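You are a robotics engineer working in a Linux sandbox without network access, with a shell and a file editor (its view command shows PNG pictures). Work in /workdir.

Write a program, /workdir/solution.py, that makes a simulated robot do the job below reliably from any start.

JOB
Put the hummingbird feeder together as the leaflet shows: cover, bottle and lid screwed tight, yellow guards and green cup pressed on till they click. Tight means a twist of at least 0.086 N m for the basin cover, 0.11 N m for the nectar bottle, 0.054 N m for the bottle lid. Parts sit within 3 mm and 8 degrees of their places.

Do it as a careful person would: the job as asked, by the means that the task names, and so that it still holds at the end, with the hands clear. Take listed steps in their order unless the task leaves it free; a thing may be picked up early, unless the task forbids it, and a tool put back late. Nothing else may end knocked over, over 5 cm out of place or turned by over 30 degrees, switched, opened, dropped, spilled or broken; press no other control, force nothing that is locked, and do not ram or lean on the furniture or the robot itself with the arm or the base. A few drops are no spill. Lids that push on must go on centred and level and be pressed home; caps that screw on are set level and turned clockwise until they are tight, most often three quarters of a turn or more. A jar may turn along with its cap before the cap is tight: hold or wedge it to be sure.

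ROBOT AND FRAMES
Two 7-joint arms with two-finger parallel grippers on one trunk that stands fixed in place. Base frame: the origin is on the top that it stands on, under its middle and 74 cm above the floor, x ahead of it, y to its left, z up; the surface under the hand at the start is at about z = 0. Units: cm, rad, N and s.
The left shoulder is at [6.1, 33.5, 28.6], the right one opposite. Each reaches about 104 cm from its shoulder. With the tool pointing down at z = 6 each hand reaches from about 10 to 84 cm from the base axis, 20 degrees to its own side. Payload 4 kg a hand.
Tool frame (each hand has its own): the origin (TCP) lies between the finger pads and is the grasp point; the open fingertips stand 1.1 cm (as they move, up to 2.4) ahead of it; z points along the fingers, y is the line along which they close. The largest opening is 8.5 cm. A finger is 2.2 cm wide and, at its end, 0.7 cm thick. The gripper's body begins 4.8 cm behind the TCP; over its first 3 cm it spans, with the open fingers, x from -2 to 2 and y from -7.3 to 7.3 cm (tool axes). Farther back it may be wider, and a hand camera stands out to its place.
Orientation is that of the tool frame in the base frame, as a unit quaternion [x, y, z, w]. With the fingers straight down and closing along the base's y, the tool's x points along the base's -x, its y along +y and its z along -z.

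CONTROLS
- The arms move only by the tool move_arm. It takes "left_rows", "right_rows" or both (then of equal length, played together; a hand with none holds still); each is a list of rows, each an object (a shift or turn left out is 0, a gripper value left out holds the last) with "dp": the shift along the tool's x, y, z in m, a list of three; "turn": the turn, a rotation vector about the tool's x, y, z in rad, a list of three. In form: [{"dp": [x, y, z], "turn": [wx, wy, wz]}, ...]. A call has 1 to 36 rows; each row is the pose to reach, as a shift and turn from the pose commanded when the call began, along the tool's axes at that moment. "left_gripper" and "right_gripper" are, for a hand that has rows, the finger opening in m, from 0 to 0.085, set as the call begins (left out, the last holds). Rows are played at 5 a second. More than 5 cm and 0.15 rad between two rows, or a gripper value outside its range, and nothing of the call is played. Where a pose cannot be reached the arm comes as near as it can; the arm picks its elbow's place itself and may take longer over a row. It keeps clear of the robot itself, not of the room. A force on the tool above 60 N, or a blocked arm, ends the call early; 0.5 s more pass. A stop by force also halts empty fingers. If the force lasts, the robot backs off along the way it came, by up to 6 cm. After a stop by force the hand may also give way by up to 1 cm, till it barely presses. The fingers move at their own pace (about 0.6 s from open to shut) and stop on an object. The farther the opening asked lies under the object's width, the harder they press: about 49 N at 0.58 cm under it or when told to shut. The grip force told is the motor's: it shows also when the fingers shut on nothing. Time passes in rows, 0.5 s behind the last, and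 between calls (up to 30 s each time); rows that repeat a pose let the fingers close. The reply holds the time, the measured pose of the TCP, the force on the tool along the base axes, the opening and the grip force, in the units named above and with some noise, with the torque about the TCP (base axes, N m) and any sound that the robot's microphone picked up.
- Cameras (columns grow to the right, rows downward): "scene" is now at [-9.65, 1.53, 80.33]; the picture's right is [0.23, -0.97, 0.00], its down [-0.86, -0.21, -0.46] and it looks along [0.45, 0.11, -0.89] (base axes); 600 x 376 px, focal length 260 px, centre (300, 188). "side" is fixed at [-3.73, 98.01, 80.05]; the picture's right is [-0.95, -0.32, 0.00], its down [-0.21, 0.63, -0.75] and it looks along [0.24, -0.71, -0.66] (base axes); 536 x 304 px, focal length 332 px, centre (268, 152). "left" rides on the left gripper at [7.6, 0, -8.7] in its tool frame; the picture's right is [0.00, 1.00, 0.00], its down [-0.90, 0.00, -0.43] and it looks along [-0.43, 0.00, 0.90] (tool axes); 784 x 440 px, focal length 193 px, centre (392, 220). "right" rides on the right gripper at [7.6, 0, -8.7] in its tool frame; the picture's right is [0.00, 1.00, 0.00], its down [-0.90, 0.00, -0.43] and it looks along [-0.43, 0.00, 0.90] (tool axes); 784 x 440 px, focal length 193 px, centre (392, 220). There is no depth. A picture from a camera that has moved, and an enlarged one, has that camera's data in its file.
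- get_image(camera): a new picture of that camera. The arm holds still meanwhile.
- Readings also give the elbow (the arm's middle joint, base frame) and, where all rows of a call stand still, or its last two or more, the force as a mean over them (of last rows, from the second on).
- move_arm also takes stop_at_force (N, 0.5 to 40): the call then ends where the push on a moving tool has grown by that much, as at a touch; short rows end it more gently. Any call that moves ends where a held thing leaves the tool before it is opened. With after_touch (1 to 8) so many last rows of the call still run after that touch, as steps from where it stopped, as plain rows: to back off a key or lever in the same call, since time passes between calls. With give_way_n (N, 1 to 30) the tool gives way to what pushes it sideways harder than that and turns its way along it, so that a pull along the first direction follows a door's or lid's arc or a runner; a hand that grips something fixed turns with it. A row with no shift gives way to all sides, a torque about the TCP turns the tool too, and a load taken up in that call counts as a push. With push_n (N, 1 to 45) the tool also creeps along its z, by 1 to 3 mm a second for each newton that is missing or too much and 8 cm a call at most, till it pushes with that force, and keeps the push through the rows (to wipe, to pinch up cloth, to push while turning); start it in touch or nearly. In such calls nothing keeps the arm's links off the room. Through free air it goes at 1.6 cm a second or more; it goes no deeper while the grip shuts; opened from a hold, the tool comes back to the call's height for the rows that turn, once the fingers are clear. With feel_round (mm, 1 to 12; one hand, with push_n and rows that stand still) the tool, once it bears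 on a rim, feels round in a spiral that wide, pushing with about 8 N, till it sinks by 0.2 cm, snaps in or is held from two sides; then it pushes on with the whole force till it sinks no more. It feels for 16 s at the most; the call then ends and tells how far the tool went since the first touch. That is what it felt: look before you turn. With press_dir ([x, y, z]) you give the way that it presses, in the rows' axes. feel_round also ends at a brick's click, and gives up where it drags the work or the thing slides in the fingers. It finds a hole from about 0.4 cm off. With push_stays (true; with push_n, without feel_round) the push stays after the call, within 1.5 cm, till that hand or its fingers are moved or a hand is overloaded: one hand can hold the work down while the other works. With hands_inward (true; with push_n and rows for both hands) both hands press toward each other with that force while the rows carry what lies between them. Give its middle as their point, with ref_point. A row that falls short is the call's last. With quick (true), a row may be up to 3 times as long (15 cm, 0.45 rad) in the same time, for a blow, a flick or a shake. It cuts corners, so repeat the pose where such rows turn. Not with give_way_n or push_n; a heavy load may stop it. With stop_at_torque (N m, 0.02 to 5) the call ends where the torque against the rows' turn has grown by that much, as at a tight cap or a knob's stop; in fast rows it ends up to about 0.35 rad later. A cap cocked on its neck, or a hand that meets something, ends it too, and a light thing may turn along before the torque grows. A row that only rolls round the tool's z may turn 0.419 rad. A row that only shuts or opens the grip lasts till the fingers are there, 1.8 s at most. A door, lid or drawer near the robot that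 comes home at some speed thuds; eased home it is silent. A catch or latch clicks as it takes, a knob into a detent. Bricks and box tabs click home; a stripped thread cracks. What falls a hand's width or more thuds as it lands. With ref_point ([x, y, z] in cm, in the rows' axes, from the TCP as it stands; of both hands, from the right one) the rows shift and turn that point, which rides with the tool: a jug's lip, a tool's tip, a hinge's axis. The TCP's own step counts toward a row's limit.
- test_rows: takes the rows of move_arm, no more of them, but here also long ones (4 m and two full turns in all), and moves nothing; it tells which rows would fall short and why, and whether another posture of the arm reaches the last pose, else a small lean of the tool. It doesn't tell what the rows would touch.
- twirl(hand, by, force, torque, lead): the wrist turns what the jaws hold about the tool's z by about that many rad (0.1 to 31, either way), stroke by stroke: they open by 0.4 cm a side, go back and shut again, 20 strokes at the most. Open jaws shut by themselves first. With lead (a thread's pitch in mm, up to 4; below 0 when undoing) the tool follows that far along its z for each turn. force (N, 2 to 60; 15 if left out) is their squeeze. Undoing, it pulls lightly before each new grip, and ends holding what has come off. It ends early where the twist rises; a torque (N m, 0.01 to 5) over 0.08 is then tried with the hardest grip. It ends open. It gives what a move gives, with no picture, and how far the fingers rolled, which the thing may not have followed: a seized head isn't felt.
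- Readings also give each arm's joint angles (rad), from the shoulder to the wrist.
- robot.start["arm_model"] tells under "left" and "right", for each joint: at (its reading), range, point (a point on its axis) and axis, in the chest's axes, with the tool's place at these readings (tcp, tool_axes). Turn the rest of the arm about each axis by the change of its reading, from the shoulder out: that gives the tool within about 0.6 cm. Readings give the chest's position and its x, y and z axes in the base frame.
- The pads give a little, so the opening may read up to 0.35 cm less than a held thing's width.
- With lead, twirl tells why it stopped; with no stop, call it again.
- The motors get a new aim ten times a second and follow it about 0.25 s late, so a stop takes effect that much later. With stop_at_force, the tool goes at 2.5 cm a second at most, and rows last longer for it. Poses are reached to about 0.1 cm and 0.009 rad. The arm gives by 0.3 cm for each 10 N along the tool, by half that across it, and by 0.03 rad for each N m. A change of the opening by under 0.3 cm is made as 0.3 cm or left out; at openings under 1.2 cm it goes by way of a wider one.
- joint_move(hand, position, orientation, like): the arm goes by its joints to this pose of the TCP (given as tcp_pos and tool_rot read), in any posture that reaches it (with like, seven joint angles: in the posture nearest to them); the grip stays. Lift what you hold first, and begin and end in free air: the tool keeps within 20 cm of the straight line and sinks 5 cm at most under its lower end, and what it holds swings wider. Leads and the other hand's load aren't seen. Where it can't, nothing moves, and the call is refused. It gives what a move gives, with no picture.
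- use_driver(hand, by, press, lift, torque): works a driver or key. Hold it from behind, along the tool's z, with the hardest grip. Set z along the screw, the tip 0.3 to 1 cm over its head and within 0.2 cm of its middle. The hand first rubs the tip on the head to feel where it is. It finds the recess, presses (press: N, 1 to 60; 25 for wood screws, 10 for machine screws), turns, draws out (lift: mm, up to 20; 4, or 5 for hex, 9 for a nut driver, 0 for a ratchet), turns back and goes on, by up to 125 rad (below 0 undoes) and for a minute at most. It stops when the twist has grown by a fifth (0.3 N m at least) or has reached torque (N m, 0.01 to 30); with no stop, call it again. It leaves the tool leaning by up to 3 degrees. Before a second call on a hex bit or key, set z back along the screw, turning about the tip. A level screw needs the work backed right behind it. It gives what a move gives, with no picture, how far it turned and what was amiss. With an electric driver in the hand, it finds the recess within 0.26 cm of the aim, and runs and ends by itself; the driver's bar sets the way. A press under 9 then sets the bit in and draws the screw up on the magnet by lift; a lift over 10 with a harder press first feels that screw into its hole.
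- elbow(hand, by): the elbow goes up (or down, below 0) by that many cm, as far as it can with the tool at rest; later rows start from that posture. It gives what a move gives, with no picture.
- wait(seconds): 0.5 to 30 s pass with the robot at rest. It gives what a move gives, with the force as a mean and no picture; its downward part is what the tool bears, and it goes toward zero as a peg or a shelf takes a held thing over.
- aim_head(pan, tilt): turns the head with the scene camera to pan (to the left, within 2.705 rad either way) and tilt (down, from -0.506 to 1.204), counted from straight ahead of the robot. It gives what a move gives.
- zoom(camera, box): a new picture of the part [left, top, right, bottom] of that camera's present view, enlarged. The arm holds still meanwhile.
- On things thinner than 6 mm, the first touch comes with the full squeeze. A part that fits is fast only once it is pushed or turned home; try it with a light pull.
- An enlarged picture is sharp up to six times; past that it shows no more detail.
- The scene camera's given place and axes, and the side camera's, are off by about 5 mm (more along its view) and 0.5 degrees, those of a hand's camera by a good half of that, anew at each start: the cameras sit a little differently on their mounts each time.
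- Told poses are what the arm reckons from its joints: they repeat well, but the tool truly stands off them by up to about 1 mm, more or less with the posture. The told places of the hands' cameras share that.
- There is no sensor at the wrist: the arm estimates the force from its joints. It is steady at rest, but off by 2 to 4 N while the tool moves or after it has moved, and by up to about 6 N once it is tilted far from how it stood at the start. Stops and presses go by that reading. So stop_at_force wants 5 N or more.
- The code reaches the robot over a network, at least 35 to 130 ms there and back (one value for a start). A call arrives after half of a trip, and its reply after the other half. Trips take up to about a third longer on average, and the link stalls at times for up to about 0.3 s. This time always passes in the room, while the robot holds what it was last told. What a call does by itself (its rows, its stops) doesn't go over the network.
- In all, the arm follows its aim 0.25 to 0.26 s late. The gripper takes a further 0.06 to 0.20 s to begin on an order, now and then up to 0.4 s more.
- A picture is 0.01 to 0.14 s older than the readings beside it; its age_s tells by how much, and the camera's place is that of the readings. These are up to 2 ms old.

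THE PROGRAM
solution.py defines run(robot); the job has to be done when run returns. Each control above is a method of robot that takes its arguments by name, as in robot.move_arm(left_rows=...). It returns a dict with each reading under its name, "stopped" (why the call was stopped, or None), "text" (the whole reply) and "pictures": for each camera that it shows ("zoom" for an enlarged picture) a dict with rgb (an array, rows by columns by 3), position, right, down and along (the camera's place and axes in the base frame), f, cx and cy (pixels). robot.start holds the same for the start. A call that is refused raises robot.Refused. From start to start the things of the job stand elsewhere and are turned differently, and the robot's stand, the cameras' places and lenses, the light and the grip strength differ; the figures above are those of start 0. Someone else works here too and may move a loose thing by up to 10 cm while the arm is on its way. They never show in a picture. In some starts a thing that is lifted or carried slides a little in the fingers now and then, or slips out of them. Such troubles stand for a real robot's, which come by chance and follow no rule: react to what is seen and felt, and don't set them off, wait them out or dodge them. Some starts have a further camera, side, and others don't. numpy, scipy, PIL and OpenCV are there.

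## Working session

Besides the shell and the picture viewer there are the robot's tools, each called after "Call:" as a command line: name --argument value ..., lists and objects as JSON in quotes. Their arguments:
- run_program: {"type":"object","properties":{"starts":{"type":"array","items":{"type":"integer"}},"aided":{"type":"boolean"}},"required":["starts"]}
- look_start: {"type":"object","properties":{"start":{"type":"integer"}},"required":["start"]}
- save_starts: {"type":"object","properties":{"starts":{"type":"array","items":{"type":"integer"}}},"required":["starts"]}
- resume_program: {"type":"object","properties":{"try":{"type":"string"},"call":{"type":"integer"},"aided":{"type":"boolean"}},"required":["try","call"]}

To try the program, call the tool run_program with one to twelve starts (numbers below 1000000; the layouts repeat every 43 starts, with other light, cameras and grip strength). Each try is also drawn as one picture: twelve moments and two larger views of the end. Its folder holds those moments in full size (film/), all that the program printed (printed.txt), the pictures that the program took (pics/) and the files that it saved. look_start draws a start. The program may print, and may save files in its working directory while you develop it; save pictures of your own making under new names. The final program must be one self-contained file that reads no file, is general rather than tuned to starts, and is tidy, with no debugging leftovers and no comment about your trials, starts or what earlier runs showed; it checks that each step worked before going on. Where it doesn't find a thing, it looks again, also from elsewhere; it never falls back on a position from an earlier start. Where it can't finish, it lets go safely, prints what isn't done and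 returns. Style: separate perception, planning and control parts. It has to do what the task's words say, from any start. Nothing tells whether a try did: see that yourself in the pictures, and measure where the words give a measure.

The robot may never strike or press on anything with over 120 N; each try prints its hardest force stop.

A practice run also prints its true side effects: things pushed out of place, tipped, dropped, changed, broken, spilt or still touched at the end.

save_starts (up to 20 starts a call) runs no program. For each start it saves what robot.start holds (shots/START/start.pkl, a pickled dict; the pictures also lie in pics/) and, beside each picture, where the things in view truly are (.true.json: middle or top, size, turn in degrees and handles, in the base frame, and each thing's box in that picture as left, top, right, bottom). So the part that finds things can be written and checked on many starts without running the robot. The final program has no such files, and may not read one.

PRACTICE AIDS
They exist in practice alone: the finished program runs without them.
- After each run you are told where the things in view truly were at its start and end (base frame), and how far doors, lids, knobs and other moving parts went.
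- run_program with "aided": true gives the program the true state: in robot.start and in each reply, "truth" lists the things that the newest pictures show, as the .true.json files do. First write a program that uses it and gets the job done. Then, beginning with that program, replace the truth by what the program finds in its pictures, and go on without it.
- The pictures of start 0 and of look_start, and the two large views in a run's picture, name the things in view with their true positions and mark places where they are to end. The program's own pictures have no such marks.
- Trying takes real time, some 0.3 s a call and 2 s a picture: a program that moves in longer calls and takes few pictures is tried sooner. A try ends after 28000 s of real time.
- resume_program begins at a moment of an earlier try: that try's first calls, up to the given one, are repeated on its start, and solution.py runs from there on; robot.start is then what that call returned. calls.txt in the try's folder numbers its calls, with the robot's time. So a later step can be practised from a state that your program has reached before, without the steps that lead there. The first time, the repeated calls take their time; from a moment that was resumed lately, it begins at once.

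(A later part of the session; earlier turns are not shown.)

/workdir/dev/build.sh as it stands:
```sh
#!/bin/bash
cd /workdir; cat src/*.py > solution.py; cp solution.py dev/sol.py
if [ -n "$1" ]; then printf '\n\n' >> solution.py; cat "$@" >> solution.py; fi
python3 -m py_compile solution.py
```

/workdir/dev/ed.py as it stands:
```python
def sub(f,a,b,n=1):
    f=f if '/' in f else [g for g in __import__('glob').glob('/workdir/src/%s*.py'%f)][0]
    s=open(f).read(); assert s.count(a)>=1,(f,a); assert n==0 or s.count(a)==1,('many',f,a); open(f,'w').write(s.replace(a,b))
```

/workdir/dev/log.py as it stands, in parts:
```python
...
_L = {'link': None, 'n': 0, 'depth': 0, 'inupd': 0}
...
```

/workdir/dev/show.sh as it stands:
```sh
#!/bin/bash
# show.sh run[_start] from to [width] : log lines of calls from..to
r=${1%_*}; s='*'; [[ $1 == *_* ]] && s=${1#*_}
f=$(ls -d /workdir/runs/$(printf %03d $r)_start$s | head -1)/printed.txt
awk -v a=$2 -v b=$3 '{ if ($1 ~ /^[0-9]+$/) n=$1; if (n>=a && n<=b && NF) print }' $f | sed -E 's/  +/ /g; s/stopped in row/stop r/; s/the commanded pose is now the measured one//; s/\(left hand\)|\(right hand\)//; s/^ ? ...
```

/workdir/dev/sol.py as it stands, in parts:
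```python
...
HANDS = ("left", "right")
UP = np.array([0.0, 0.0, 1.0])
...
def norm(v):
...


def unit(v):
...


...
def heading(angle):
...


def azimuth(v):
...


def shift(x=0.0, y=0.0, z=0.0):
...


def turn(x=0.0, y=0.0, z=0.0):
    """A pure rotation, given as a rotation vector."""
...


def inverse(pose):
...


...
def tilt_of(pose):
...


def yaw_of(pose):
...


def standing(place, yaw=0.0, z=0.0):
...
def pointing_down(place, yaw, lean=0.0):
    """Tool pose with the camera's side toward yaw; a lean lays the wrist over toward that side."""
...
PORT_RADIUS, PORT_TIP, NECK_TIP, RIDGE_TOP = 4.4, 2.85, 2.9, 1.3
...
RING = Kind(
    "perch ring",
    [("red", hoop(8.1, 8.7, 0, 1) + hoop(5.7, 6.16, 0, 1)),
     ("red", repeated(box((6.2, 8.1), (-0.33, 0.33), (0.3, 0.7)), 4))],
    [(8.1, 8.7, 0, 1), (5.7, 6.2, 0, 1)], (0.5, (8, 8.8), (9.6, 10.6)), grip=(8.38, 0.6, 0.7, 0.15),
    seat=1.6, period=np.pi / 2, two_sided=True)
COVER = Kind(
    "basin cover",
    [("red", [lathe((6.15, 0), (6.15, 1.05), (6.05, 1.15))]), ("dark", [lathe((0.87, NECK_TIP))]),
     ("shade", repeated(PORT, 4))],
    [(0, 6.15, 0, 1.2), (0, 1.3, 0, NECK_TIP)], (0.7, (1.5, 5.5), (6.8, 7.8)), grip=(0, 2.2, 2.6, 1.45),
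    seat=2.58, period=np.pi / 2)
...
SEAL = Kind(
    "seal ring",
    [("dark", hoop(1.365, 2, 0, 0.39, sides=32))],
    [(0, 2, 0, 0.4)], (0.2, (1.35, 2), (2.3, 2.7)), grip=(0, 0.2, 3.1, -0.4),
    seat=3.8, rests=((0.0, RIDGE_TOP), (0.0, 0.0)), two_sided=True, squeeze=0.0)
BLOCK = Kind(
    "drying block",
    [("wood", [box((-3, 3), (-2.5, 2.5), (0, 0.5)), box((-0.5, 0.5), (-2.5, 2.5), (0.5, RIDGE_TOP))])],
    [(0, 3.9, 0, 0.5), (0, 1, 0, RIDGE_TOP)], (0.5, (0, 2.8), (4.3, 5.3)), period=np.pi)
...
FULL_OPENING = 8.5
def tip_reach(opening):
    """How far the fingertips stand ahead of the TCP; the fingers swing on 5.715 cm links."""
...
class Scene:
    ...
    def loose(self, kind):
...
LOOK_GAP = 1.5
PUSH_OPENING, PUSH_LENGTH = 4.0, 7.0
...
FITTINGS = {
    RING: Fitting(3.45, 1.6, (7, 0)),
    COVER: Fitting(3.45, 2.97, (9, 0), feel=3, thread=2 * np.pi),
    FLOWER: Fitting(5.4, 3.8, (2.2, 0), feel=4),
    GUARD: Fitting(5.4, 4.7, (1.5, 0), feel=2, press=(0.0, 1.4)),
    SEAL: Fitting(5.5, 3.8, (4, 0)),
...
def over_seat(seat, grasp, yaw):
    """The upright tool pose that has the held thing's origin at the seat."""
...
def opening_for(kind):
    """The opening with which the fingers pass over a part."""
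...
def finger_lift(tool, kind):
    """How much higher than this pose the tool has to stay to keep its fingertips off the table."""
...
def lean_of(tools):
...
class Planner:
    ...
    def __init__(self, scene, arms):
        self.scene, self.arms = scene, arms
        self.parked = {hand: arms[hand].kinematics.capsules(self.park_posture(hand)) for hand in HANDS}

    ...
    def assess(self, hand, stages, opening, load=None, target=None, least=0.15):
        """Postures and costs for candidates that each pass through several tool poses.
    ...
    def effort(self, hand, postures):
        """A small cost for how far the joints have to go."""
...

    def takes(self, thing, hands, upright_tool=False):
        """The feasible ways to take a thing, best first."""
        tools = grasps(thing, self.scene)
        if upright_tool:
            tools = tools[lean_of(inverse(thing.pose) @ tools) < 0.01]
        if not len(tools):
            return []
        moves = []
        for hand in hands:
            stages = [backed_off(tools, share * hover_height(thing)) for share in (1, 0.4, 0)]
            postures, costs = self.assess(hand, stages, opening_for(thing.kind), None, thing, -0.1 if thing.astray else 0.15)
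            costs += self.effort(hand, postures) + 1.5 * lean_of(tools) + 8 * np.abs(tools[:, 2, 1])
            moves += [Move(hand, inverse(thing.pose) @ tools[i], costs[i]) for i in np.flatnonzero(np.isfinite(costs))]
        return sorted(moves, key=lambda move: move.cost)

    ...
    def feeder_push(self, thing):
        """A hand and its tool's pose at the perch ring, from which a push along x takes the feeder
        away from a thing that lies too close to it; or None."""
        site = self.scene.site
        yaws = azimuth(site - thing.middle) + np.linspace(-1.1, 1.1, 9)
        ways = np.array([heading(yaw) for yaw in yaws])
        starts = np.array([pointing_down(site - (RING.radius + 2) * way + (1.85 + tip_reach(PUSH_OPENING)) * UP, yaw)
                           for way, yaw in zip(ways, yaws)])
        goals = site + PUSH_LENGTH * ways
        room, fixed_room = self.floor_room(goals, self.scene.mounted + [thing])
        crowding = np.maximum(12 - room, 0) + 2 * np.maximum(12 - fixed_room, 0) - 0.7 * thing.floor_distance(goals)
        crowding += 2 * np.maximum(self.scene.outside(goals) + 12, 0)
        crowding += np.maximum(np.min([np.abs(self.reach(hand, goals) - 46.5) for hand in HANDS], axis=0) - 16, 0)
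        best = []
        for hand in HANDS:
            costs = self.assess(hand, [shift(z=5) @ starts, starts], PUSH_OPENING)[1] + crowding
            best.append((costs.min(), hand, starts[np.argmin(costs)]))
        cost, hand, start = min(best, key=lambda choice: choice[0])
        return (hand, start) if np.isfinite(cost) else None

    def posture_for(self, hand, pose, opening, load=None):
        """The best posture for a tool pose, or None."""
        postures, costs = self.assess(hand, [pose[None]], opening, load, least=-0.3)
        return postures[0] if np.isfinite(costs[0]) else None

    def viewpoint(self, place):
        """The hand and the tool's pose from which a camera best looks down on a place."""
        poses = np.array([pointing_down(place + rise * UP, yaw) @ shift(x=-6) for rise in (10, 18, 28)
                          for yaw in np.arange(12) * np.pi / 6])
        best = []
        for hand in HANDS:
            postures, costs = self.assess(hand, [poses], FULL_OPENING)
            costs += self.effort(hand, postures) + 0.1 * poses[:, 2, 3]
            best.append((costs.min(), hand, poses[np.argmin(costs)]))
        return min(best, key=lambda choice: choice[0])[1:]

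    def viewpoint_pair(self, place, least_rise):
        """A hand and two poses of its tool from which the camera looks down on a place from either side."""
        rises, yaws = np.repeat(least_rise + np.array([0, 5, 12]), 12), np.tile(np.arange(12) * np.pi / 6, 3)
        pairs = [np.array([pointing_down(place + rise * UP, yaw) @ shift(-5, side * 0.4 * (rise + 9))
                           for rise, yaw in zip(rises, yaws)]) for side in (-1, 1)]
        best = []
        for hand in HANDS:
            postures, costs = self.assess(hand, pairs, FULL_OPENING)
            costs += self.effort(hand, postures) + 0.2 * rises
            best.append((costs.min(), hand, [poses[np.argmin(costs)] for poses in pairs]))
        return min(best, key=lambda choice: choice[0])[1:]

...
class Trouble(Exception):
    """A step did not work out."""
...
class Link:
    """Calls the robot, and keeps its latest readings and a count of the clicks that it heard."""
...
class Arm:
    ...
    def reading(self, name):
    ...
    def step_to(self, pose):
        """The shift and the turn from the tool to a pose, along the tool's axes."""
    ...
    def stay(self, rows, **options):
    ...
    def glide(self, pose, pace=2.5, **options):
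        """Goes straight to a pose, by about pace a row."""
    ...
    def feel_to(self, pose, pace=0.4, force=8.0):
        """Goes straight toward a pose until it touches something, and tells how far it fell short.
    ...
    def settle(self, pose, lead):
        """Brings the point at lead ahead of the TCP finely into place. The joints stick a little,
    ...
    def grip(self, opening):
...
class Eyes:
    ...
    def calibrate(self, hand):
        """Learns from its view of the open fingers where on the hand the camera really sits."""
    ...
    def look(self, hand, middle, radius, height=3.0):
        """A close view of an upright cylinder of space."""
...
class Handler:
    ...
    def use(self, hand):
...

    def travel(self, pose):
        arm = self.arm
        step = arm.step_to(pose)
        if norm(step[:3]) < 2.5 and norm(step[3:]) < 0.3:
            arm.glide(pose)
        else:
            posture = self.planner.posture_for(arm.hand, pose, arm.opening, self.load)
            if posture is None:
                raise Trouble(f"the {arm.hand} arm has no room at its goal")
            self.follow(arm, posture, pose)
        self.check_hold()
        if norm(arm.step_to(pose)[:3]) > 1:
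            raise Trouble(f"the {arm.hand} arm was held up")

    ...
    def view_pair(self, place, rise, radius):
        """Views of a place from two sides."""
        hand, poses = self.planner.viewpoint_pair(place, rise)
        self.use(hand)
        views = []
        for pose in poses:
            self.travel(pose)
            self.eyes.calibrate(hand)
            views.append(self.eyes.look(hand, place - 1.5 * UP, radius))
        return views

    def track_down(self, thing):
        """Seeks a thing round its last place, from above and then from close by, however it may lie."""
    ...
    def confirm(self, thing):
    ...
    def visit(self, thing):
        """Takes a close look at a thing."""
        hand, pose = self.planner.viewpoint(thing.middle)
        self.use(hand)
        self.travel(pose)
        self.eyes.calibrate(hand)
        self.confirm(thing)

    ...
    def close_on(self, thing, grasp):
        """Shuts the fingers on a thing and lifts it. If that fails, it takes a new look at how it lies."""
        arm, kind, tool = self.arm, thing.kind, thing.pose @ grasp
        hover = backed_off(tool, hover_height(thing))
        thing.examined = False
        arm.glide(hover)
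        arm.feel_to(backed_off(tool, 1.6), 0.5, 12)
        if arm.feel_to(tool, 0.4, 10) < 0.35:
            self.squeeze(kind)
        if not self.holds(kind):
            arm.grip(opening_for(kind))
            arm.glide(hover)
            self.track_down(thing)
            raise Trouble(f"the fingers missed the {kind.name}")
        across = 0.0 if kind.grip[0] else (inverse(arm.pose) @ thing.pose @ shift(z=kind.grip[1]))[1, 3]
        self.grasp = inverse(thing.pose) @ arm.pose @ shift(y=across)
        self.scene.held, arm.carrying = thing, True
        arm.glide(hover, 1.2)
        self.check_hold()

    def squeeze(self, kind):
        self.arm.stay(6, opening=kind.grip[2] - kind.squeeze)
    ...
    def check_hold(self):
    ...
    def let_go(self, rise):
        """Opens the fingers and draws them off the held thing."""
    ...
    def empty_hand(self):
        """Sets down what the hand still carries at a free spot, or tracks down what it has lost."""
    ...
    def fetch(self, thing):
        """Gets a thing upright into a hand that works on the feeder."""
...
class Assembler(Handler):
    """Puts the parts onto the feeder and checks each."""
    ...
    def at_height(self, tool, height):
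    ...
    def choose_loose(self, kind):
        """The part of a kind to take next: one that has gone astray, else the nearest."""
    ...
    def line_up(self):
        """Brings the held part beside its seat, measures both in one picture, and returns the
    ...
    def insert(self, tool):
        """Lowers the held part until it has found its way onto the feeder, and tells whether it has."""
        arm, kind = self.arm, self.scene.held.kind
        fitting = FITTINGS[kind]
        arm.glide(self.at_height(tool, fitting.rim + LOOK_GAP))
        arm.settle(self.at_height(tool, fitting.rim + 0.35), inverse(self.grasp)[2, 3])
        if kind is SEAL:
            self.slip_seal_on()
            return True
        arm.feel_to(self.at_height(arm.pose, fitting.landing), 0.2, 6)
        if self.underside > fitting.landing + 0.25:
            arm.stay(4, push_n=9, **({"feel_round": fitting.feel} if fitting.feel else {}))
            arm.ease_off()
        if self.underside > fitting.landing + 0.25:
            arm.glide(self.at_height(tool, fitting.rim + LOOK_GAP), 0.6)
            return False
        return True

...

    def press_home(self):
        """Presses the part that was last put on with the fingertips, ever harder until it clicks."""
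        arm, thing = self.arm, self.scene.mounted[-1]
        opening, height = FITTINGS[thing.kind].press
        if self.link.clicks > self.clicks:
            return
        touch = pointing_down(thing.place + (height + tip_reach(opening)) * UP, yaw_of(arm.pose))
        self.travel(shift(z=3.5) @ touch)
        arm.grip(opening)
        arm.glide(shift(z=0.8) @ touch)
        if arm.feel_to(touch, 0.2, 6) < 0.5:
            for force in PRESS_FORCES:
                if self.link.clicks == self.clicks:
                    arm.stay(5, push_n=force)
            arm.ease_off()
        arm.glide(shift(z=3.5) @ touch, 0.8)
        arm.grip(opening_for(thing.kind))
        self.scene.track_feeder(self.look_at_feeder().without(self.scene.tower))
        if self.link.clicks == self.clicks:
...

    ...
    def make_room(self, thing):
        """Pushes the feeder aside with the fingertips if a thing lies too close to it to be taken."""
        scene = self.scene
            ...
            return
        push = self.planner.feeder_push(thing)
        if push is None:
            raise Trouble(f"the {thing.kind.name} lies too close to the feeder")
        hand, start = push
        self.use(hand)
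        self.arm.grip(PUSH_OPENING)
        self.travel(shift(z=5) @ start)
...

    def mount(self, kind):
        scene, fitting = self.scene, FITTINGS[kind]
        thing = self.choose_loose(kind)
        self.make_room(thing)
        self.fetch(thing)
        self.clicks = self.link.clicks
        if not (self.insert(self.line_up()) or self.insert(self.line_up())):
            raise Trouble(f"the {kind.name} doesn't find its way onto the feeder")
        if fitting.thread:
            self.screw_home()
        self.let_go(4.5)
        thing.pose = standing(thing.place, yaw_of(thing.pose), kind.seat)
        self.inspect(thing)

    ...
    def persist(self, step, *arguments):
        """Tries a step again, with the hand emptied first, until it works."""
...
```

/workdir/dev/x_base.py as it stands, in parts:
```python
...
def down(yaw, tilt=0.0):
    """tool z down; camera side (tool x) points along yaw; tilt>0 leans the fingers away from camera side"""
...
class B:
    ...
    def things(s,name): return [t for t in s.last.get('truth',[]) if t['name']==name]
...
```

```bash
cd /workdir && python3 - <<'EOF'
import sys; sys.path.insert(0,'dev')
from ed import sub
sub('20','grip=(0, 0.2, 3.1, -0.4),\n    seat=3.8, rests=((0.0, RIDGE_TOP), (0.0, 0.0)), two_sided=True, squeeze=0.0)','grip=(0, 0.2, 2.85, -0.4),\n    seat=3.8, rests=((0.0, RIDGE_TOP), (0.0, 0.0)), two_sided=True, squeeze=0.05)')
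sub('45','''    def posture_for(self''','''    def levelling(self, seal):
        """For a seal that hangs aslant on the neck: a hand, the pose in which it takes the seal by its sides,
        and that in which it has laid it level with the low side drawn against the neck; or None."""
        tilt, high = tilt_of(seal.pose), -unit(seal.pose[:3, 2] * (1, 1, 0))
        level = self.scene.site + 0.2 * high + (FITTINGS[SEAL].rim - 0.2) * UP
        motion = shift(*level) @ turn(*tilt * np.cross(UP, high)) @ shift(*-seal.middle)
        tools = np.array([pointing_down(seal.middle, azimuth(side * high), side * tilt / 2) for side in (1, -1)])
        tools = tools @ shift(z=0.5 - tip_reach(2 * SEAL.radius))
        stages = [shift(z=rise) @ poses for rise, poses in ((4, tools), (2, tools), (2, motion @ tools))]
        choice = self.cheapest(stages, opening_for(SEAL))
        return choice and (choice[0], tools[choice[1]], motion @ tools[choice[1]])

    def posture_for(self''')
sub('45','''    def takes(self, thing''','''    def cheapest(self, stages, opening, extra=0.0):
        """The hand and the number of the candidate that passes through the stages best, or None."""
        costs = []
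        for hand in HANDS:
            postures, strain = self.assess(hand, stages, opening)
            costs.append(strain + self.effort(hand, postures) + extra)
        side, number = np.unravel_index(np.argmin(costs), np.shape(costs))
        return (HANDS[side], number) if np.isfinite(np.min(costs)) else None

    def takes(self, thing''')
sub('45','''        best = []
        for hand in HANDS:
            costs = self.assess(hand, [shift(z=5) @ starts, starts], PUSH_OPENING)[1] + crowding
            best.append((costs.min(), hand, starts[np.argmin(costs)]))
        cost, hand, start = min(best, key=lambda choice: choice[0])
        return (hand, start) if np.isfinite(cost) else None
''','''        choice = self.cheapest([shift(z=5) @ starts, starts], PUSH_OPENING, crowding)
        return choice and (choice[0], starts[choice[1]])
''')
sub('45','''from which a camera best looks down on a place."""''','''from which a camera best looks down on a place, or None."""''')
sub('45','''        best = []
        for hand in HANDS:
            postures, costs = self.assess(hand, [poses], FULL_OPENING)
            costs += self.effort(hand, postures) + 0.1 * poses[:, 2, 3]
            best.append((costs.min(), hand, poses[np.argmin(costs)]))
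        return min(best, key=lambda choice: choice[0])[1:]
''','''        choice = self.cheapest([poses], FULL_OPENING, 0.1 * poses[:, 2, 3])
        return choice and (choice[0], poses[choice[1]])
''')
sub('45','''looks down on a place from either side."""''','''looks down on a place from either side, or None."""''')
sub('45','''        best = []
        for hand in HANDS:
            postures, costs = self.assess(hand, pairs, FULL_OPENING)
            costs += self.effort(hand, postures) + 0.2 * rises
            best.append((costs.min(), hand, [poses[np.argmin(costs)] for poses in pairs]))
        return min(best, key=lambda choice: choice[0])[1:]
''','''        choice = self.cheapest(pairs, FULL_OPENING, 0.2 * rises)
        return choice and (choice[0], [poses[choice[1]] for poses in pairs])
''')
# failed grasps
sub('45','''        self.scene, self.arms = scene, arms
        self.parked''','''        self.scene, self.arms, self.misses = scene, arms, []
        self.parked''')
sub('45','''        moves = []
        for hand in hands:
            stages''','''        moves, extra = [], 1.5 * lean_of(tools) + 8 * np.abs(tools[:, 2, 1])
        for miss in inverse(np.reshape(self.misses, (-1, 1, 4, 4))) @ tools:
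            extra += 2 * ((norm(miss[:, :3, 3]) < 1.2) & (np.abs(miss[:, 1, 1]) > 0.96))
        for hand in hands:
            stages''')
sub('45','''            costs += self.effort(hand, postures) + 1.5 * lean_of(tools) + 8 * np.abs(tools[:, 2, 1])
''','''            costs += self.effort(hand, postures) + extra
''')
sub('55','''        hand, poses = self.planner.viewpoint_pair(place, rise)
        self.use(hand)
        views = []
        for pose in poses:
            self.travel(pose)
            self.eyes.calibrate(hand)
            views.append(self.eyes.look(hand, place - 1.5 * UP, radius))
        return views
''','''        views = []
        for pose in self.adopt(self.planner.viewpoint_pair(place, rise))[0]:
            self.travel(pose)
            self.eyes.calibrate(self.arm.hand)
            views.append(self.eyes.look(self.arm.hand, place - 1.5 * UP, radius))
        return views
''')
sub('55','''        hand, pose = self.planner.viewpoint(thing.middle)
        self.use(hand)
        self.travel(pose)
        self.eyes.calibrate(hand)
''','''        self.travel(*self.adopt(self.planner.viewpoint(thing.middle)))
        self.eyes.calibrate(self.arm.hand)
''')
sub('55','''    def travel(self, pose):''','''    def adopt(self, plan):
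        """Uses the hand that a plan begins with, and returns the rest of the plan."""
        if plan is None:
            raise Trouble("neither arm has room")
        self.use(plan[0])
        return plan[1:]

    def travel(self, pose):''')
sub('55','''        thing.examined = False
        arm.glide(hover)
''','''        thing.examined = False
        self.planner.misses.append(tool)
        arm.glide(hover)
''')
sub('55','''        arm.glide(hover, 1.2)
        self.check_hold()
''','''        arm.glide(hover, 1.2)
        self.check_hold()
        self.planner.misses.pop()
''')
sub('60','''        push = self.planner.feeder_push(thing)
        if push is None:
            raise Trouble(f"the {thing.kind.name} lies too close to the feeder")
        hand, start = push
        self.use(hand)
''','''        start, = self.adopt(self.planner.feeder_push(thing))
''')
sub('60','''        arm.glide(self.at_height(tool, fitting.rim + LOOK_GAP))
        arm.settle(''','''        arm.glide(self.at_height(tool, fitting.rim + LOOK_GAP), opening=3.2 if kind is SEAL else None)
        arm.settle(''')
sub('60','''        if self.underside > fitting.landing + 0.25:
            arm.glide(self.at_height(tool, fitting.rim + LOOK_GAP), 0.6)
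            return False
        return True
''','''        high = self.underside - fitting.landing
        if fitting.thread and 0.25 < high < 1.2:
            # A cap that feels no way down has found it already, and has slid in the fingers.
            self.grasp = shift(z=high) @ self.grasp
        elif high > 0.25 and self.link.clicks == self.clicks:
            arm.glide(self.at_height(tool, fitting.rim + LOOK_GAP), 0.6)
            return False
        return True
''')
sub('60','''    def press_home(self):''','''    def level_seal(self, seal):
        """Takes a seal that hangs aslant on the neck by its sides, lays it level and slides it down."""
        tool, level = self.adopt(self.planner.levelling(seal))
        arm = self.arm
        arm.grip(opening_for(SEAL))
        self.travel(shift(z=4) @ tool)
        self.confirm(seal)
        arm.glide(shift(z=1.5) @ tool)
        arm.feel_to(tool)
        arm.stay(5, opening=3.4)
        self.scene.held, self.grasp = seal, inverse(seal.pose) @ tool
        arm.glide((tool + level) / 2)
        arm.glide(level, 0.2)
        arm.feel_to(shift(z=-0.7) @ arm.pose, 0.2, 5)

    def press_home(self):''')
sub('60','''        arm.glide((tool + level) / 2)
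''','')
sub('60','''        thing = self.choose_loose(kind)
        self.make_room(thing)
        self.fetch(thing)
        self.clicks = self.link.clicks
        if not (self.insert(self.line_up()) or self.insert(self.line_up())):
            raise Trouble(f"the {kind.name} doesn't find its way onto the feeder")
''','''        thing = self.choose_loose(kind)
        if kind is SEAL and norm((thing.middle - scene.site)[:2]) < 1.3:
            self.level_seal(thing)
        else:
            self.make_room(thing)
            self.fetch(thing)
            self.clicks = self.link.clicks
            if not (self.insert(self.line_up()) or self.insert(self.line_up())):
                raise Trouble(f"the {kind.name} doesn't find its way onto the feeder")
''')
EOF
cat > dev/e_seal.py <<'EOF'

def _tr(name='seal ring'):
    return [t for t in _L['link'].readings['truth'] if t['name'] == name][0]
def _st(A):
    t, c = _tr(), _tr('basin cover'); arm = A.arm
    d = arm.pose[:3, :3].T @ np.append(np.subtract(t['centre'][:2], c['centre'][:2]), 0)
    return '[w%.2f g%.1f t%d z%.2f d%.1f,%.1f]' % (arm.opening, arm.reading('grasp_force'), min(t['tilt'], 180 - t['tilt']), np.mean(t['foot_top_z']) - 0.2, d[0], d[1])

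def _put_back(A, seal, block):
    arm = A.arm
    arm.carrying = False
    arm.glide(shift(z=1.2) @ arm.pose, 0.3); arm.glide(shift(z=1.5) @ arm.pose, 0.3, opening=3.0); arm.stay(2)
    t = _tr(); pose = standing(t['centre'], yaw_of(seal.pose), np.mean(t['foot_top_z']) - 0.2)
    if pose[2, 3] < 6: raise Trouble('stayed on the neck')
    arm.glide(pointing_down(arm.pose[:3, 3], yaw_of(arm.pose)))
    t = _tr(); pose = standing(t['centre'], yaw_of(seal.pose), np.mean(t['foot_top_z']) - 0.2)
    A.grasp = inverse(pose) @ arm.pose
    b = A.scene.loose(BLOCK)[0]
    place = b.place + RIDGE_TOP * UP if block else np.array([46., 6, 0.0])
    tool = min((over_seat(place, A.grasp, yaw_of(b.pose) + k * np.pi) for k in (0, 1)), key=lambda p: norm(arm.step_to(p)[3:]))
    tool = shift(z=finger_lift(tool, SEAL)) @ tool
    A.scene.held = None
    A.travel(shift(z=4) @ tool); arm.glide(shift(z=1) @ tool); arm.glide(shift(z=-0.05) @ tool, 0.3)
    A.scene.held = seal; A.let_go(6); seal.pose = standing(place, 0, place[2])

def _run(robot):
    A = Assembler(Link(robot))
    A.persist(A.begin); A.persist(A.place_basin)
    for kind in (RING, COVER): A.persist(A.mount, kind)
    seal = A.choose_loose(SEAL); res = []
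    for trial in range(22):
        try:
            res.append('%d ' % trial)
            A.empty_hand()
            if seal not in A.scene.things: A.scene.things.append(seal); A.track_down(seal)
            if norm((seal.middle - A.scene.site)[:2]) < 1.3:
                if tilt_of(seal.pose) < 0.1:
                    res[-1] += 'seated'; arm = A.arm
                    tool = pointing_down(seal.place * (1, 1, 0) + (3.85 + tip_reach(4)) * UP, yaw_of(arm.pose))
                    A.travel(shift(z=4) @ tool); arm.glide(shift(z=1) @ tool); arm.feel_to(tool); arm.stay(5, opening=3.8); A.scene.held = seal; A.grasp = inverse(seal.pose) @ tool
                    arm.glide(shift(z=2.5) @ tool, 0.3); res[-1] += _st(A); arm.glide(shift(z=2.5, x=12) @ tool, 0.5); A.let_go(4); A.track_down(seal); continue
                res[-1] += 'LEVEL' + _st(A); A.level_seal(seal); res[-1] += _st(A)
            else:
                res[-1] += 'from z%.1f t%.0f ' % (seal.place[2], np.degrees(tilt_of(seal.pose))); A.fetch(seal); res[-1] += _st(A)[:12]
                off = (0.1 if trial % 3 else 0.0) * heading(trial * 2.4)
                A.insert(A.line_up() @ shift(*off)); res[-1] += ' off%s' % off[:2] + _st(A)
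            t = _tr()['tilt']
            if min(t, 180 - t) > 12: A.let_go(4); A.track_down(seal)
            else: _put_back(A, seal, trial % 3 == 0)
        except Trouble as e:
            res[-1] += ' trouble %s' % e
    _L['troubles'] = []; print('RESULTS\n' + '\n'.join(res)); print(' ' * 1500)
EOF
dev/build.sh dev/log.py dev/e_seal.py
```

```text
(no output)
```

Call:
run_program --starts '[5]' --aided true

```text
start 5: the program ran to its end; ended at 890 s after 584 calls; force stops 0; side effects: none; picture: runs/060_start5/film.png
truly, at the start (base frame, cm): feeder basin middle [34.4, 21.0, 1.7], turned 149.0 degrees; perch ring middle [36.4, 45.2, 0.5], turned 117.0 degrees; port flower middle [28.0, -0.4, 0.4], turned -55.0 degrees; port flower middle [19.2, -23.6, 0.4], turned 61.0 degrees; port flower middle [30.9, 6.3, 0.4], turned -83.0 degrees; port flower middle [18.6, -0.4, 0.4], turned -172.0 degrees; seal ring middle [39.6, 2.4, 1.5], turned -95.0 degrees; basin cover middle [32.9, 67.2, 1.5], turned 29.0 degrees; bee guard middle [13.7, 30.2, 0.7], turned 51.0 degrees; bee guard middle [13.3, -2.6, 0.7], turned 31.0 degrees; bee guard middle [24.1, 7.0, 0.7], turned 103.0 degrees; bee guard middle [37.7, -28.5, 0.7], turned 166.0 degrees; nectar bottle middle [47.1, -13.6, 2.6], turned 22.0 degrees; bottle lid middle [17.2, 17.9, 1.2], turned -62.0 degrees; ant moat middle [7.0, -8.8, 2.4], turned -146.0 degrees; drying block middle [39.6, 2.4, 0.7], turned -95.0 degrees
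truly, at the end (base frame, cm): feeder basin middle [34.2, 21.1, 1.7], turned 103.0 degrees; perch ring middle [34.2, 21.1, 2.1], turned 79.0 degrees; port flower middle [28.0, -0.4, 0.4], turned -55.0 degrees; port flower middle [19.2, -23.6, 0.4], turned 61.0 degrees; port flower middle [30.9, 6.3, 0.4], turned -83.0 degrees; port flower middle [18.6, -0.4, 0.4], turned -172.0 degrees; seal ring middle [22.6, 40.9, 0.2], turned 40.0 degrees; basin cover middle [34.2, 21.1, 4.0], turned -23.0 degrees; bee guard middle [13.7, 30.2, 0.7], turned 51.0 degrees; bee guard middle [13.3, -2.6, 0.7], turned 31.0 degrees; bee guard middle [24.1, 7.0, 0.7], turned 103.0 degrees; nectar bottle middle [47.1, -13.6, 2.6], turned 22.0 degrees; bottle lid middle [17.2, 17.9, 1.2], turned -62.0 degrees; ant moat middle [7.0, -8.8, 2.4], turned -146.0 degrees; leaflet middle [61.7, 37.4, 13.3], turned -91.0 degrees; drying block middle [39.6, 2.4, 0.7], turned -95.0 degrees
                                                                                                                                                                                                                                                                                                                                                                                                                                                                                                                                                                                                                                                                                                                                                                                                                                                                                                                                                                                          
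                                                                                                                                                                                                                                                                                                                                                                                                                                                                                                                                                                                                                                                                                                                                                                                                                                                                                                                                                                                                                                                                                                                                                                                                                                                                                                                                                                                                                                                                                                                                                            
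TROUBLES []
END calls 584 t 889.8 mounted 3
```

```bash
cd /workdir && sed -n '/^RESULTS/,$p' runs/060_start5/printed.txt | cut -c1-230 | grep -v '^ *$'; grep -A12 Traceback runs/060_start5/printed.txt
```

```text
RESULTS
0 from z1.3 t0 [w2.91 g1.8  off[0. 0.][w3.48 g0.0 t0 z3.80 d-3.4,0.1] trouble stayed on the neck
1 from z3.9 t0 [w2.64 g3.1  off[-0.07  0.07][w3.51 g0.1 t0 z3.80 d-3.3,-0.2] trouble stayed on the neck
2 from z4.0 t0  trouble the fingers missed the seal ring
3 from z3.9 t0 [w2.91 g1.9  off[0. 0.][w3.48 g0.0 t0 z3.80 d-3.5,0.2] trouble stayed on the neck
4 from z3.8 t0 [w2.85 g2.4  off[-0.1  -0.02][w3.51 g0.1 t0 z3.80 d-3.3,0.0] trouble stayed on the neck
5 from z3.9 t0 [w2.88 g1.7  off[ 0.08 -0.05][w3.45 g0.1 t32 z4.80 d-2.2,0.0]
6 from z4.9 t33  trouble the fingers missed the seal ring
7 from z0.0 t0  trouble the fingers missed the seal ring
8 from z0.0 t0 [w2.88 g2.7  off[0.09 0.03][w3.57 g0.0 t0 z3.80 d-3.7,0.0] trouble stayed on the neck
9 from z3.8 t0  trouble the seal ring slipped out of the fingers
10 from z3.8 t0 [w2.76 g3.2  off[ 0.04 -0.09][w3.51 g0.0 t27 z4.65 d-2.9,0.1]
11 from z4.8 t26 [w2.79 g2.0  off[0.03 0.1 ][w3.51 g0.0 t36 z4.90 d-0.1,0.3]
12 LEVEL[w4.47 g0.2 t36 z4.90 d0.3,0.1][w3.96 g29.7 t1 z4.85 d-0.0,0.1] trouble stayed on the neck
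13  trouble the seal ring is not where it was
14  trouble the seal ring is not where it was
15  trouble the seal ring is not where it was
16  trouble the seal ring is not where it was
17  trouble the seal ring is not where it was
18  trouble the seal ring is not where it was
19  trouble the seal ring is not where it was
20  trouble the seal ring is not where it was
21  trouble the seal ring is not where it was
TROUBLES []
END calls 584 t 889.8 mounted 3
```

```bash
cd /workdir; n=$(grep "> insert" runs/060_start5/printed.txt | sed -n 3p | awk '{print $1}'); dev/show.sh 60_5 $((n-9)) $((n+4)) 150 | grep -E " \. |TROUBLE|fit_held" | sed -E 's/Tz [-0-9.]+ //; s/stops so far.*//; s/in tool.*rot/rot/' | cut -c1-150; echo; grep -B14 "TROUBLE close_on" runs/060_start5/printed.txt | grep -E "0.028|stop_at_force': 10|TROUBLE" | sed -E 's/  +/ /g; s/Tz [-0-9.]+ //' | cut -c1-150;  grep -E "'gripper': 0.028|'stop_at_force': 10|examine|TROUBLE close" runs/060_start5/printed.txt | sed -E 's/  +/ /g; s/Tz [-0-9.]+ //; s/q3,7 [-0-9.]+ [-0-9.]+//' | awk '$1>100 && $1<460' | cut -c1-130 | head -60
```

```text
88 . l J [40.61,3.42,9.28] F [-1.8,3.5,1.3] w 4.95 g 0.0 
90 . l 1r [39.63,2.41,9.28] F [-0.1,2.4,0.7] w 4.95 g 0.1 
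91 . l 9r {saf: 12} [39.62,2.42,4.86] F [-0.2,-0.3,1.7] w 4.95 g 0.1 
92 . l 4r {saf: 10} [39.67,2.39,3.25] F [-0.6,-0.2,1.5] w 4.95 g 0.0 
93 . l 6r {gripper: 0.028} [39.67,2.38,3.29] F [-0.4,-0.4,2.5] w 2.91 g 2.2 
94 . l 5r [39.65,2.34,9.24] F [-2.0,1.8,-0.1] w 2.91 g 1.8 
95 . l J [30.64,19.79,11.98] F [-0.9,-0.9,0.0] w 2.91 g 1.7 
96 . l J [30.66,19.81,8.97] F [-3.1,-1.4,3.4] w 2.91 g 2.2 
97 < fit_held ring [30.55 19.82] z6.99 y24 t0.7 s0.97 TRUE [30.6,19.8] y-71.0 t1 z[7.0,7.4] rot [-0. -
97 < fit_held ring [30.64 19.85] z7.16 y24 t0.7 s0.96 TRUE [30.6,19.8] y-71.0 t1 z[7.0,7.4] rot [-0.02
98 . l 2r {gripper: 0.032} [34.58,21.07,9.0] F [-1.4,-0.1,1.8] w 3.21 g 0.1 
99 . l 2r [34.49,21.15,7.82] F [-1.8,0.4,1.6] w 3.21 g 0.0 
100 . l 5r [34.49,21.15,7.8] F [-0.4,0.5,1.2] w 3.21 g 0.1 
101 . l 5r [34.53,21.09,7.88] F [0.2,0.3,1.4] w 3.21 g 0.0 

 152 252.1 . r 5r {'stop_at_force': 10} [31.2, 20.32, 7.44] F [-0.5, -0.5, 0.9] w 4.92 g 0.1 q3,7 -0.016 -0.119 stopped in row 4 (right hand): the for
 153 253.4 . r 4r {'stop_at_force': 10} [31.25, 20.32, 7.34] F [0.6, 1.0, 0.1] w 4.92 g 0.0 q3,7 -0.023 -0.112 stopped in row 4 (right hand): the forc
 162 263.2 !! TROUBLE close_on the fingers missed the seal ring
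 272 432.3 . l 4r {'stop_at_force': 10} [36.01, 37.81, 2.5] F [-0.5, 2.4, 1.9] w 4.89 g 0.1 q3,7 0.016 -1.08 
 273 434.2 . l 6r {'gripper': 0.028} [35.99, 37.8, 2.5] F [-0.4, 2.2, 1.6] w 2.79 g 0.1 q3,7 0.019 -1.084 
 283 450.5 !! TROUBLE close_on the fingers missed the seal ring
 288 457.4 . l 4r {'stop_at_force': 10} [39.41, 44.07, 2.54] F [-1.7, 0.8, 2.6] w 4.89 g 0.0 q3,7 0.019 -0.183 
 289 459.6 . l 6r {'gripper': 0.028} [39.44, 44.16, 2.77] F [0.0, 0.6, 7.2] w 2.79 g 0.0 q3,7 0.014 -0.18 
 299 473.3 !! TROUBLE close_on the fingers missed the seal ring
 337 527.0 . l 5r {'stop_at_force': 10} [35.88, 17.78, 5.89] F [-0.5, 1.8, 9.4] w 4.95 g 0.8 q3,7 0.023 -1.754 
 338 529.1 . l 6r {'gripper': 0.028} [35.84, 17.75, 6.16] F [-1.2, 4.0, 13.5] w 2.79 g 1.1 q3,7 0.021 -1.754 
 339 530.7 !! TROUBLE close_on the seal ring slipped out of the fingers
 118 203.0 < examine ring [31.23 20.01] z3.87 y60 t0.0 s0.77 TRUE [31.2, 19.9] y-71.0 t0 z[3.8, 4.2] 
 124 213.1 . r 4r {'stop_at_force': 10} [31.25, 20.08, 5.91] F [1.8, 1.5, 1.7] w 4.92 g 0.1  
 125 215.4 . r 6r {'gripper': 0.028} [31.28, 20.09, 6.2] F [-0.1, 2.1, 4.5] w 2.67 g 4.0  
 146 243.6 < examine ring [31.17 20.34] z3.95 y-61 t0.0 s0.68 TRUE [31.2, 20.2] y-120.0 t0 z[3.8, 4.2] 
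 152 252.1 . r 5r {'stop_at_force': 10} [31.2, 20.32, 7.44] F [-0.5, -0.5, 0.9] w 4.92 g 0.1  stopped in row 4 (right hand): the f
 153 253.4 . r 4r {'stop_at_force': 10} [31.25, 20.32, 7.34] F [0.6, 1.0, 0.1] w 4.92 g 0.0  stopped in row 4 (right hand): the fo
 162 263.2 < examine ring [31.17 20.4 ] z3.90 y0 t0.0 s0.66 TRUE [31.2, 20.3] y-120.0 t0 z[3.8, 4.2] 
 162 263.2 !! TROUBLE close_on the fingers missed the seal ring
 167 272.1 . r 4r {'stop_at_force': 10} [31.24, 20.42, 5.92] F [-0.8, 1.5, 1.4] w 4.92 g 0.6  
 168 274.0 . r 6r {'gripper': 0.028} [31.24, 20.49, 6.17] F [0.4, 0.9, 2.6] w 2.91 g 2.6  
 191 304.3 < examine ring [35.68 17.98] z3.85 y120 t0.0 s0.74 TRUE [35.7, 17.9] y-161.0 t0 z[3.8, 4.2] 
 197 313.4 . r 5r {'stop_at_force': 10} [35.7, 18.0, 5.93] F [0.1, 0.8, 3.6] w 4.89 g 0.4  
 198 315.7 . r 6r {'gripper': 0.028} [35.79, 18.06, 6.18] F [0.9, 0.9, 6.3] w 2.79 g 1.8  
 220 344.3 < examine ring [35.52 18.22] z3.87 y-0 t0.0 s0.79 TRUE [35.5, 18.1] y-119.0 t0 z[3.8, 4.2] 
 226 353.1 . r 4r {'stop_at_force': 10} [35.59, 18.24, 5.92] F [0.3, 0.4, 3.2] w 4.92 g 0.1  
 227 355.4 . r 6r {'gripper': 0.028} [35.66, 18.35, 6.17] F [0.2, 0.5, 5.9] w 2.85 g 1.4  
 247 381.3 < examine ring [35.19 19.24] z4.95 y3 t32.7 s0.61 TRUE [35.2, 19.2] y-89.0 t32 z[3.5, 6.5] 
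 253 392.5 . r 5r {'stop_at_force': 10} [35.63, 18.17, 6.92] F [0.3, 1.7, 4.1] w 4.95 g 0.5  
 254 394.6 . r 6r {'gripper': 0.028} [35.49, 18.2, 6.86] F [1.1, 0.4, 2.4] w 2.85 g 2.1  
 272 432.3 . l 4r {'stop_at_force': 10} [36.01, 37.81, 2.5] F [-0.5, 2.4, 1.9] w 4.89 g 0.1  
 273 434.2 . l 6r {'gripper': 0.028} [35.99, 37.8, 2.5] F [-0.4, 2.2, 1.6] w 2.79 g 0.1  
 283 450.5 < examine ring [39.41 44.05] z0.00 y0 t0.0 s0.81 TRUE [39.3, 44.0] y63.0 t0 z[0.0, 0.4] 
 283 450.5 !! TROUBLE close_on the fingers missed the seal ring
 288 457.4 . l 4r {'stop_at_force': 10} [39.41, 44.07, 2.54] F [-1.7, 0.8, 2.6] w 4.89 g 0.0  
 289 459.6 . l 6r {'gripper': 0.028} [39.44, 44.16, 2.77] F [0.0, 0.6, 7.2] w 2.79 g 0.0  
 299 473.3 < examine ring [39.41 44.02] z0.00 y0 t0.0 s0.82 TRUE [39.3, 44.0] y63.0 t0 z[0.0, 0.4] 
 299 473.3 !! TROUBLE close_on the fingers missed the seal ring
 304 480.1 . l 4r {'stop_at_force': 10} [39.4, 44.01, 2.4] F [-1.2, 1.5, 0.0] w 4.89 g 0.1  
 305 482.3 . l 6r {'gripper': 0.028} [39.42, 44.02, 2.45] F [-0.9, 1.9, -0.1] w 2.88 g 2.6  
 331 518.8 < examine ring [35.8 17.8] z3.83 y-180 t0.0 s0.75 TRUE [35.8, 17.8] y119.0 t0 z[3.8, 4.2] 
 337 527.0 . l 5r {'stop_at_force': 10} [35.88, 17.78, 5.89] F [-0.5, 1.8, 9.4] w 4.95 g 0.8  
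 338 529.1 . l 6r {'gripper': 0.028} [35.84, 17.75, 6.16] F [-1.2, 4.0, 13.5] w 2.79 g 1.1  
 339 530.7 !! TROUBLE close_on the seal ring slipped out of the fingers
 349 543.5 < examine ring [35.84 17.88] z3.85 y-0 t0.0 s0.88 TRUE [35.8, 17.8] y121.0 t0 z[3.8, 4.2] 
 356 562.3 . r 5r {'stop_at_force': 10} [35.93, 17.93, 5.94] F [-0.1, 1.6, 2.6] w 4.92 g 0.7  
 357 564.8 . r 6r {'gripper': 0.028} [35.92, 17.92, 6.18] F [-0.3, -1.3, 5.9] w 2.76 g 3.6  
 378 595.7 < examine ring [33.32 24.02] z4.77 y177 t26.0 s0.61 TRUE [33.3, 23.9] y79.0 t27 z[3.4, 6.3] 
 384 607.9 . r 5r {'stop_at_force': 10} [32.84, 24.22, 6.83] F [-0.7, -0.2, -0.1] w 4.92 g 0.1  
 385 610.1 . r 6r {'gripper': 0.028} [32.83, 24.23, 6.86] F [-1.1, 0.2, -0.1] w 2.88 g 2.3  
 400 639.4 . l 5r {'stop_at_force': 10} [36.01, 37.91, 2.44] F [-2.6, 0.6, 1.8] w 4.95 g 0.1  
 401 641.6 . l 6r {'gripper': 0.028} [36.01, 37.91, 2.46] F [-2.4, 1.2, 2.1] w 2.85 g 3.0  
 423 675.6 < examine ring [34.78 21.39] z5.09 y59 t36.1 s0.59 TRUE [34.7, 21.2] y43.0 t36 z[3.4, 6.8] 
 447 723.1 < examine ring [22.45 40.2 ] z1.88 y-98 t62.6 s0.22 TRUE [22.6, 40.9] y40.0 t0 z[0.0, 0.4] 
 452 734.9 < examine ring [42.03 23.59] z2.00 y123 t90.0 s0.16 TRUE [22.6, 40.9] y40.0 t0 z[0.0, 0.4] 
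 456 738.8 < examine ring [41.34 22.96] z1.88 y164 t63.4 s0.28 TRUE [22.6, 40.9] y40.0 t0 z[0.0, 0.4] 
```

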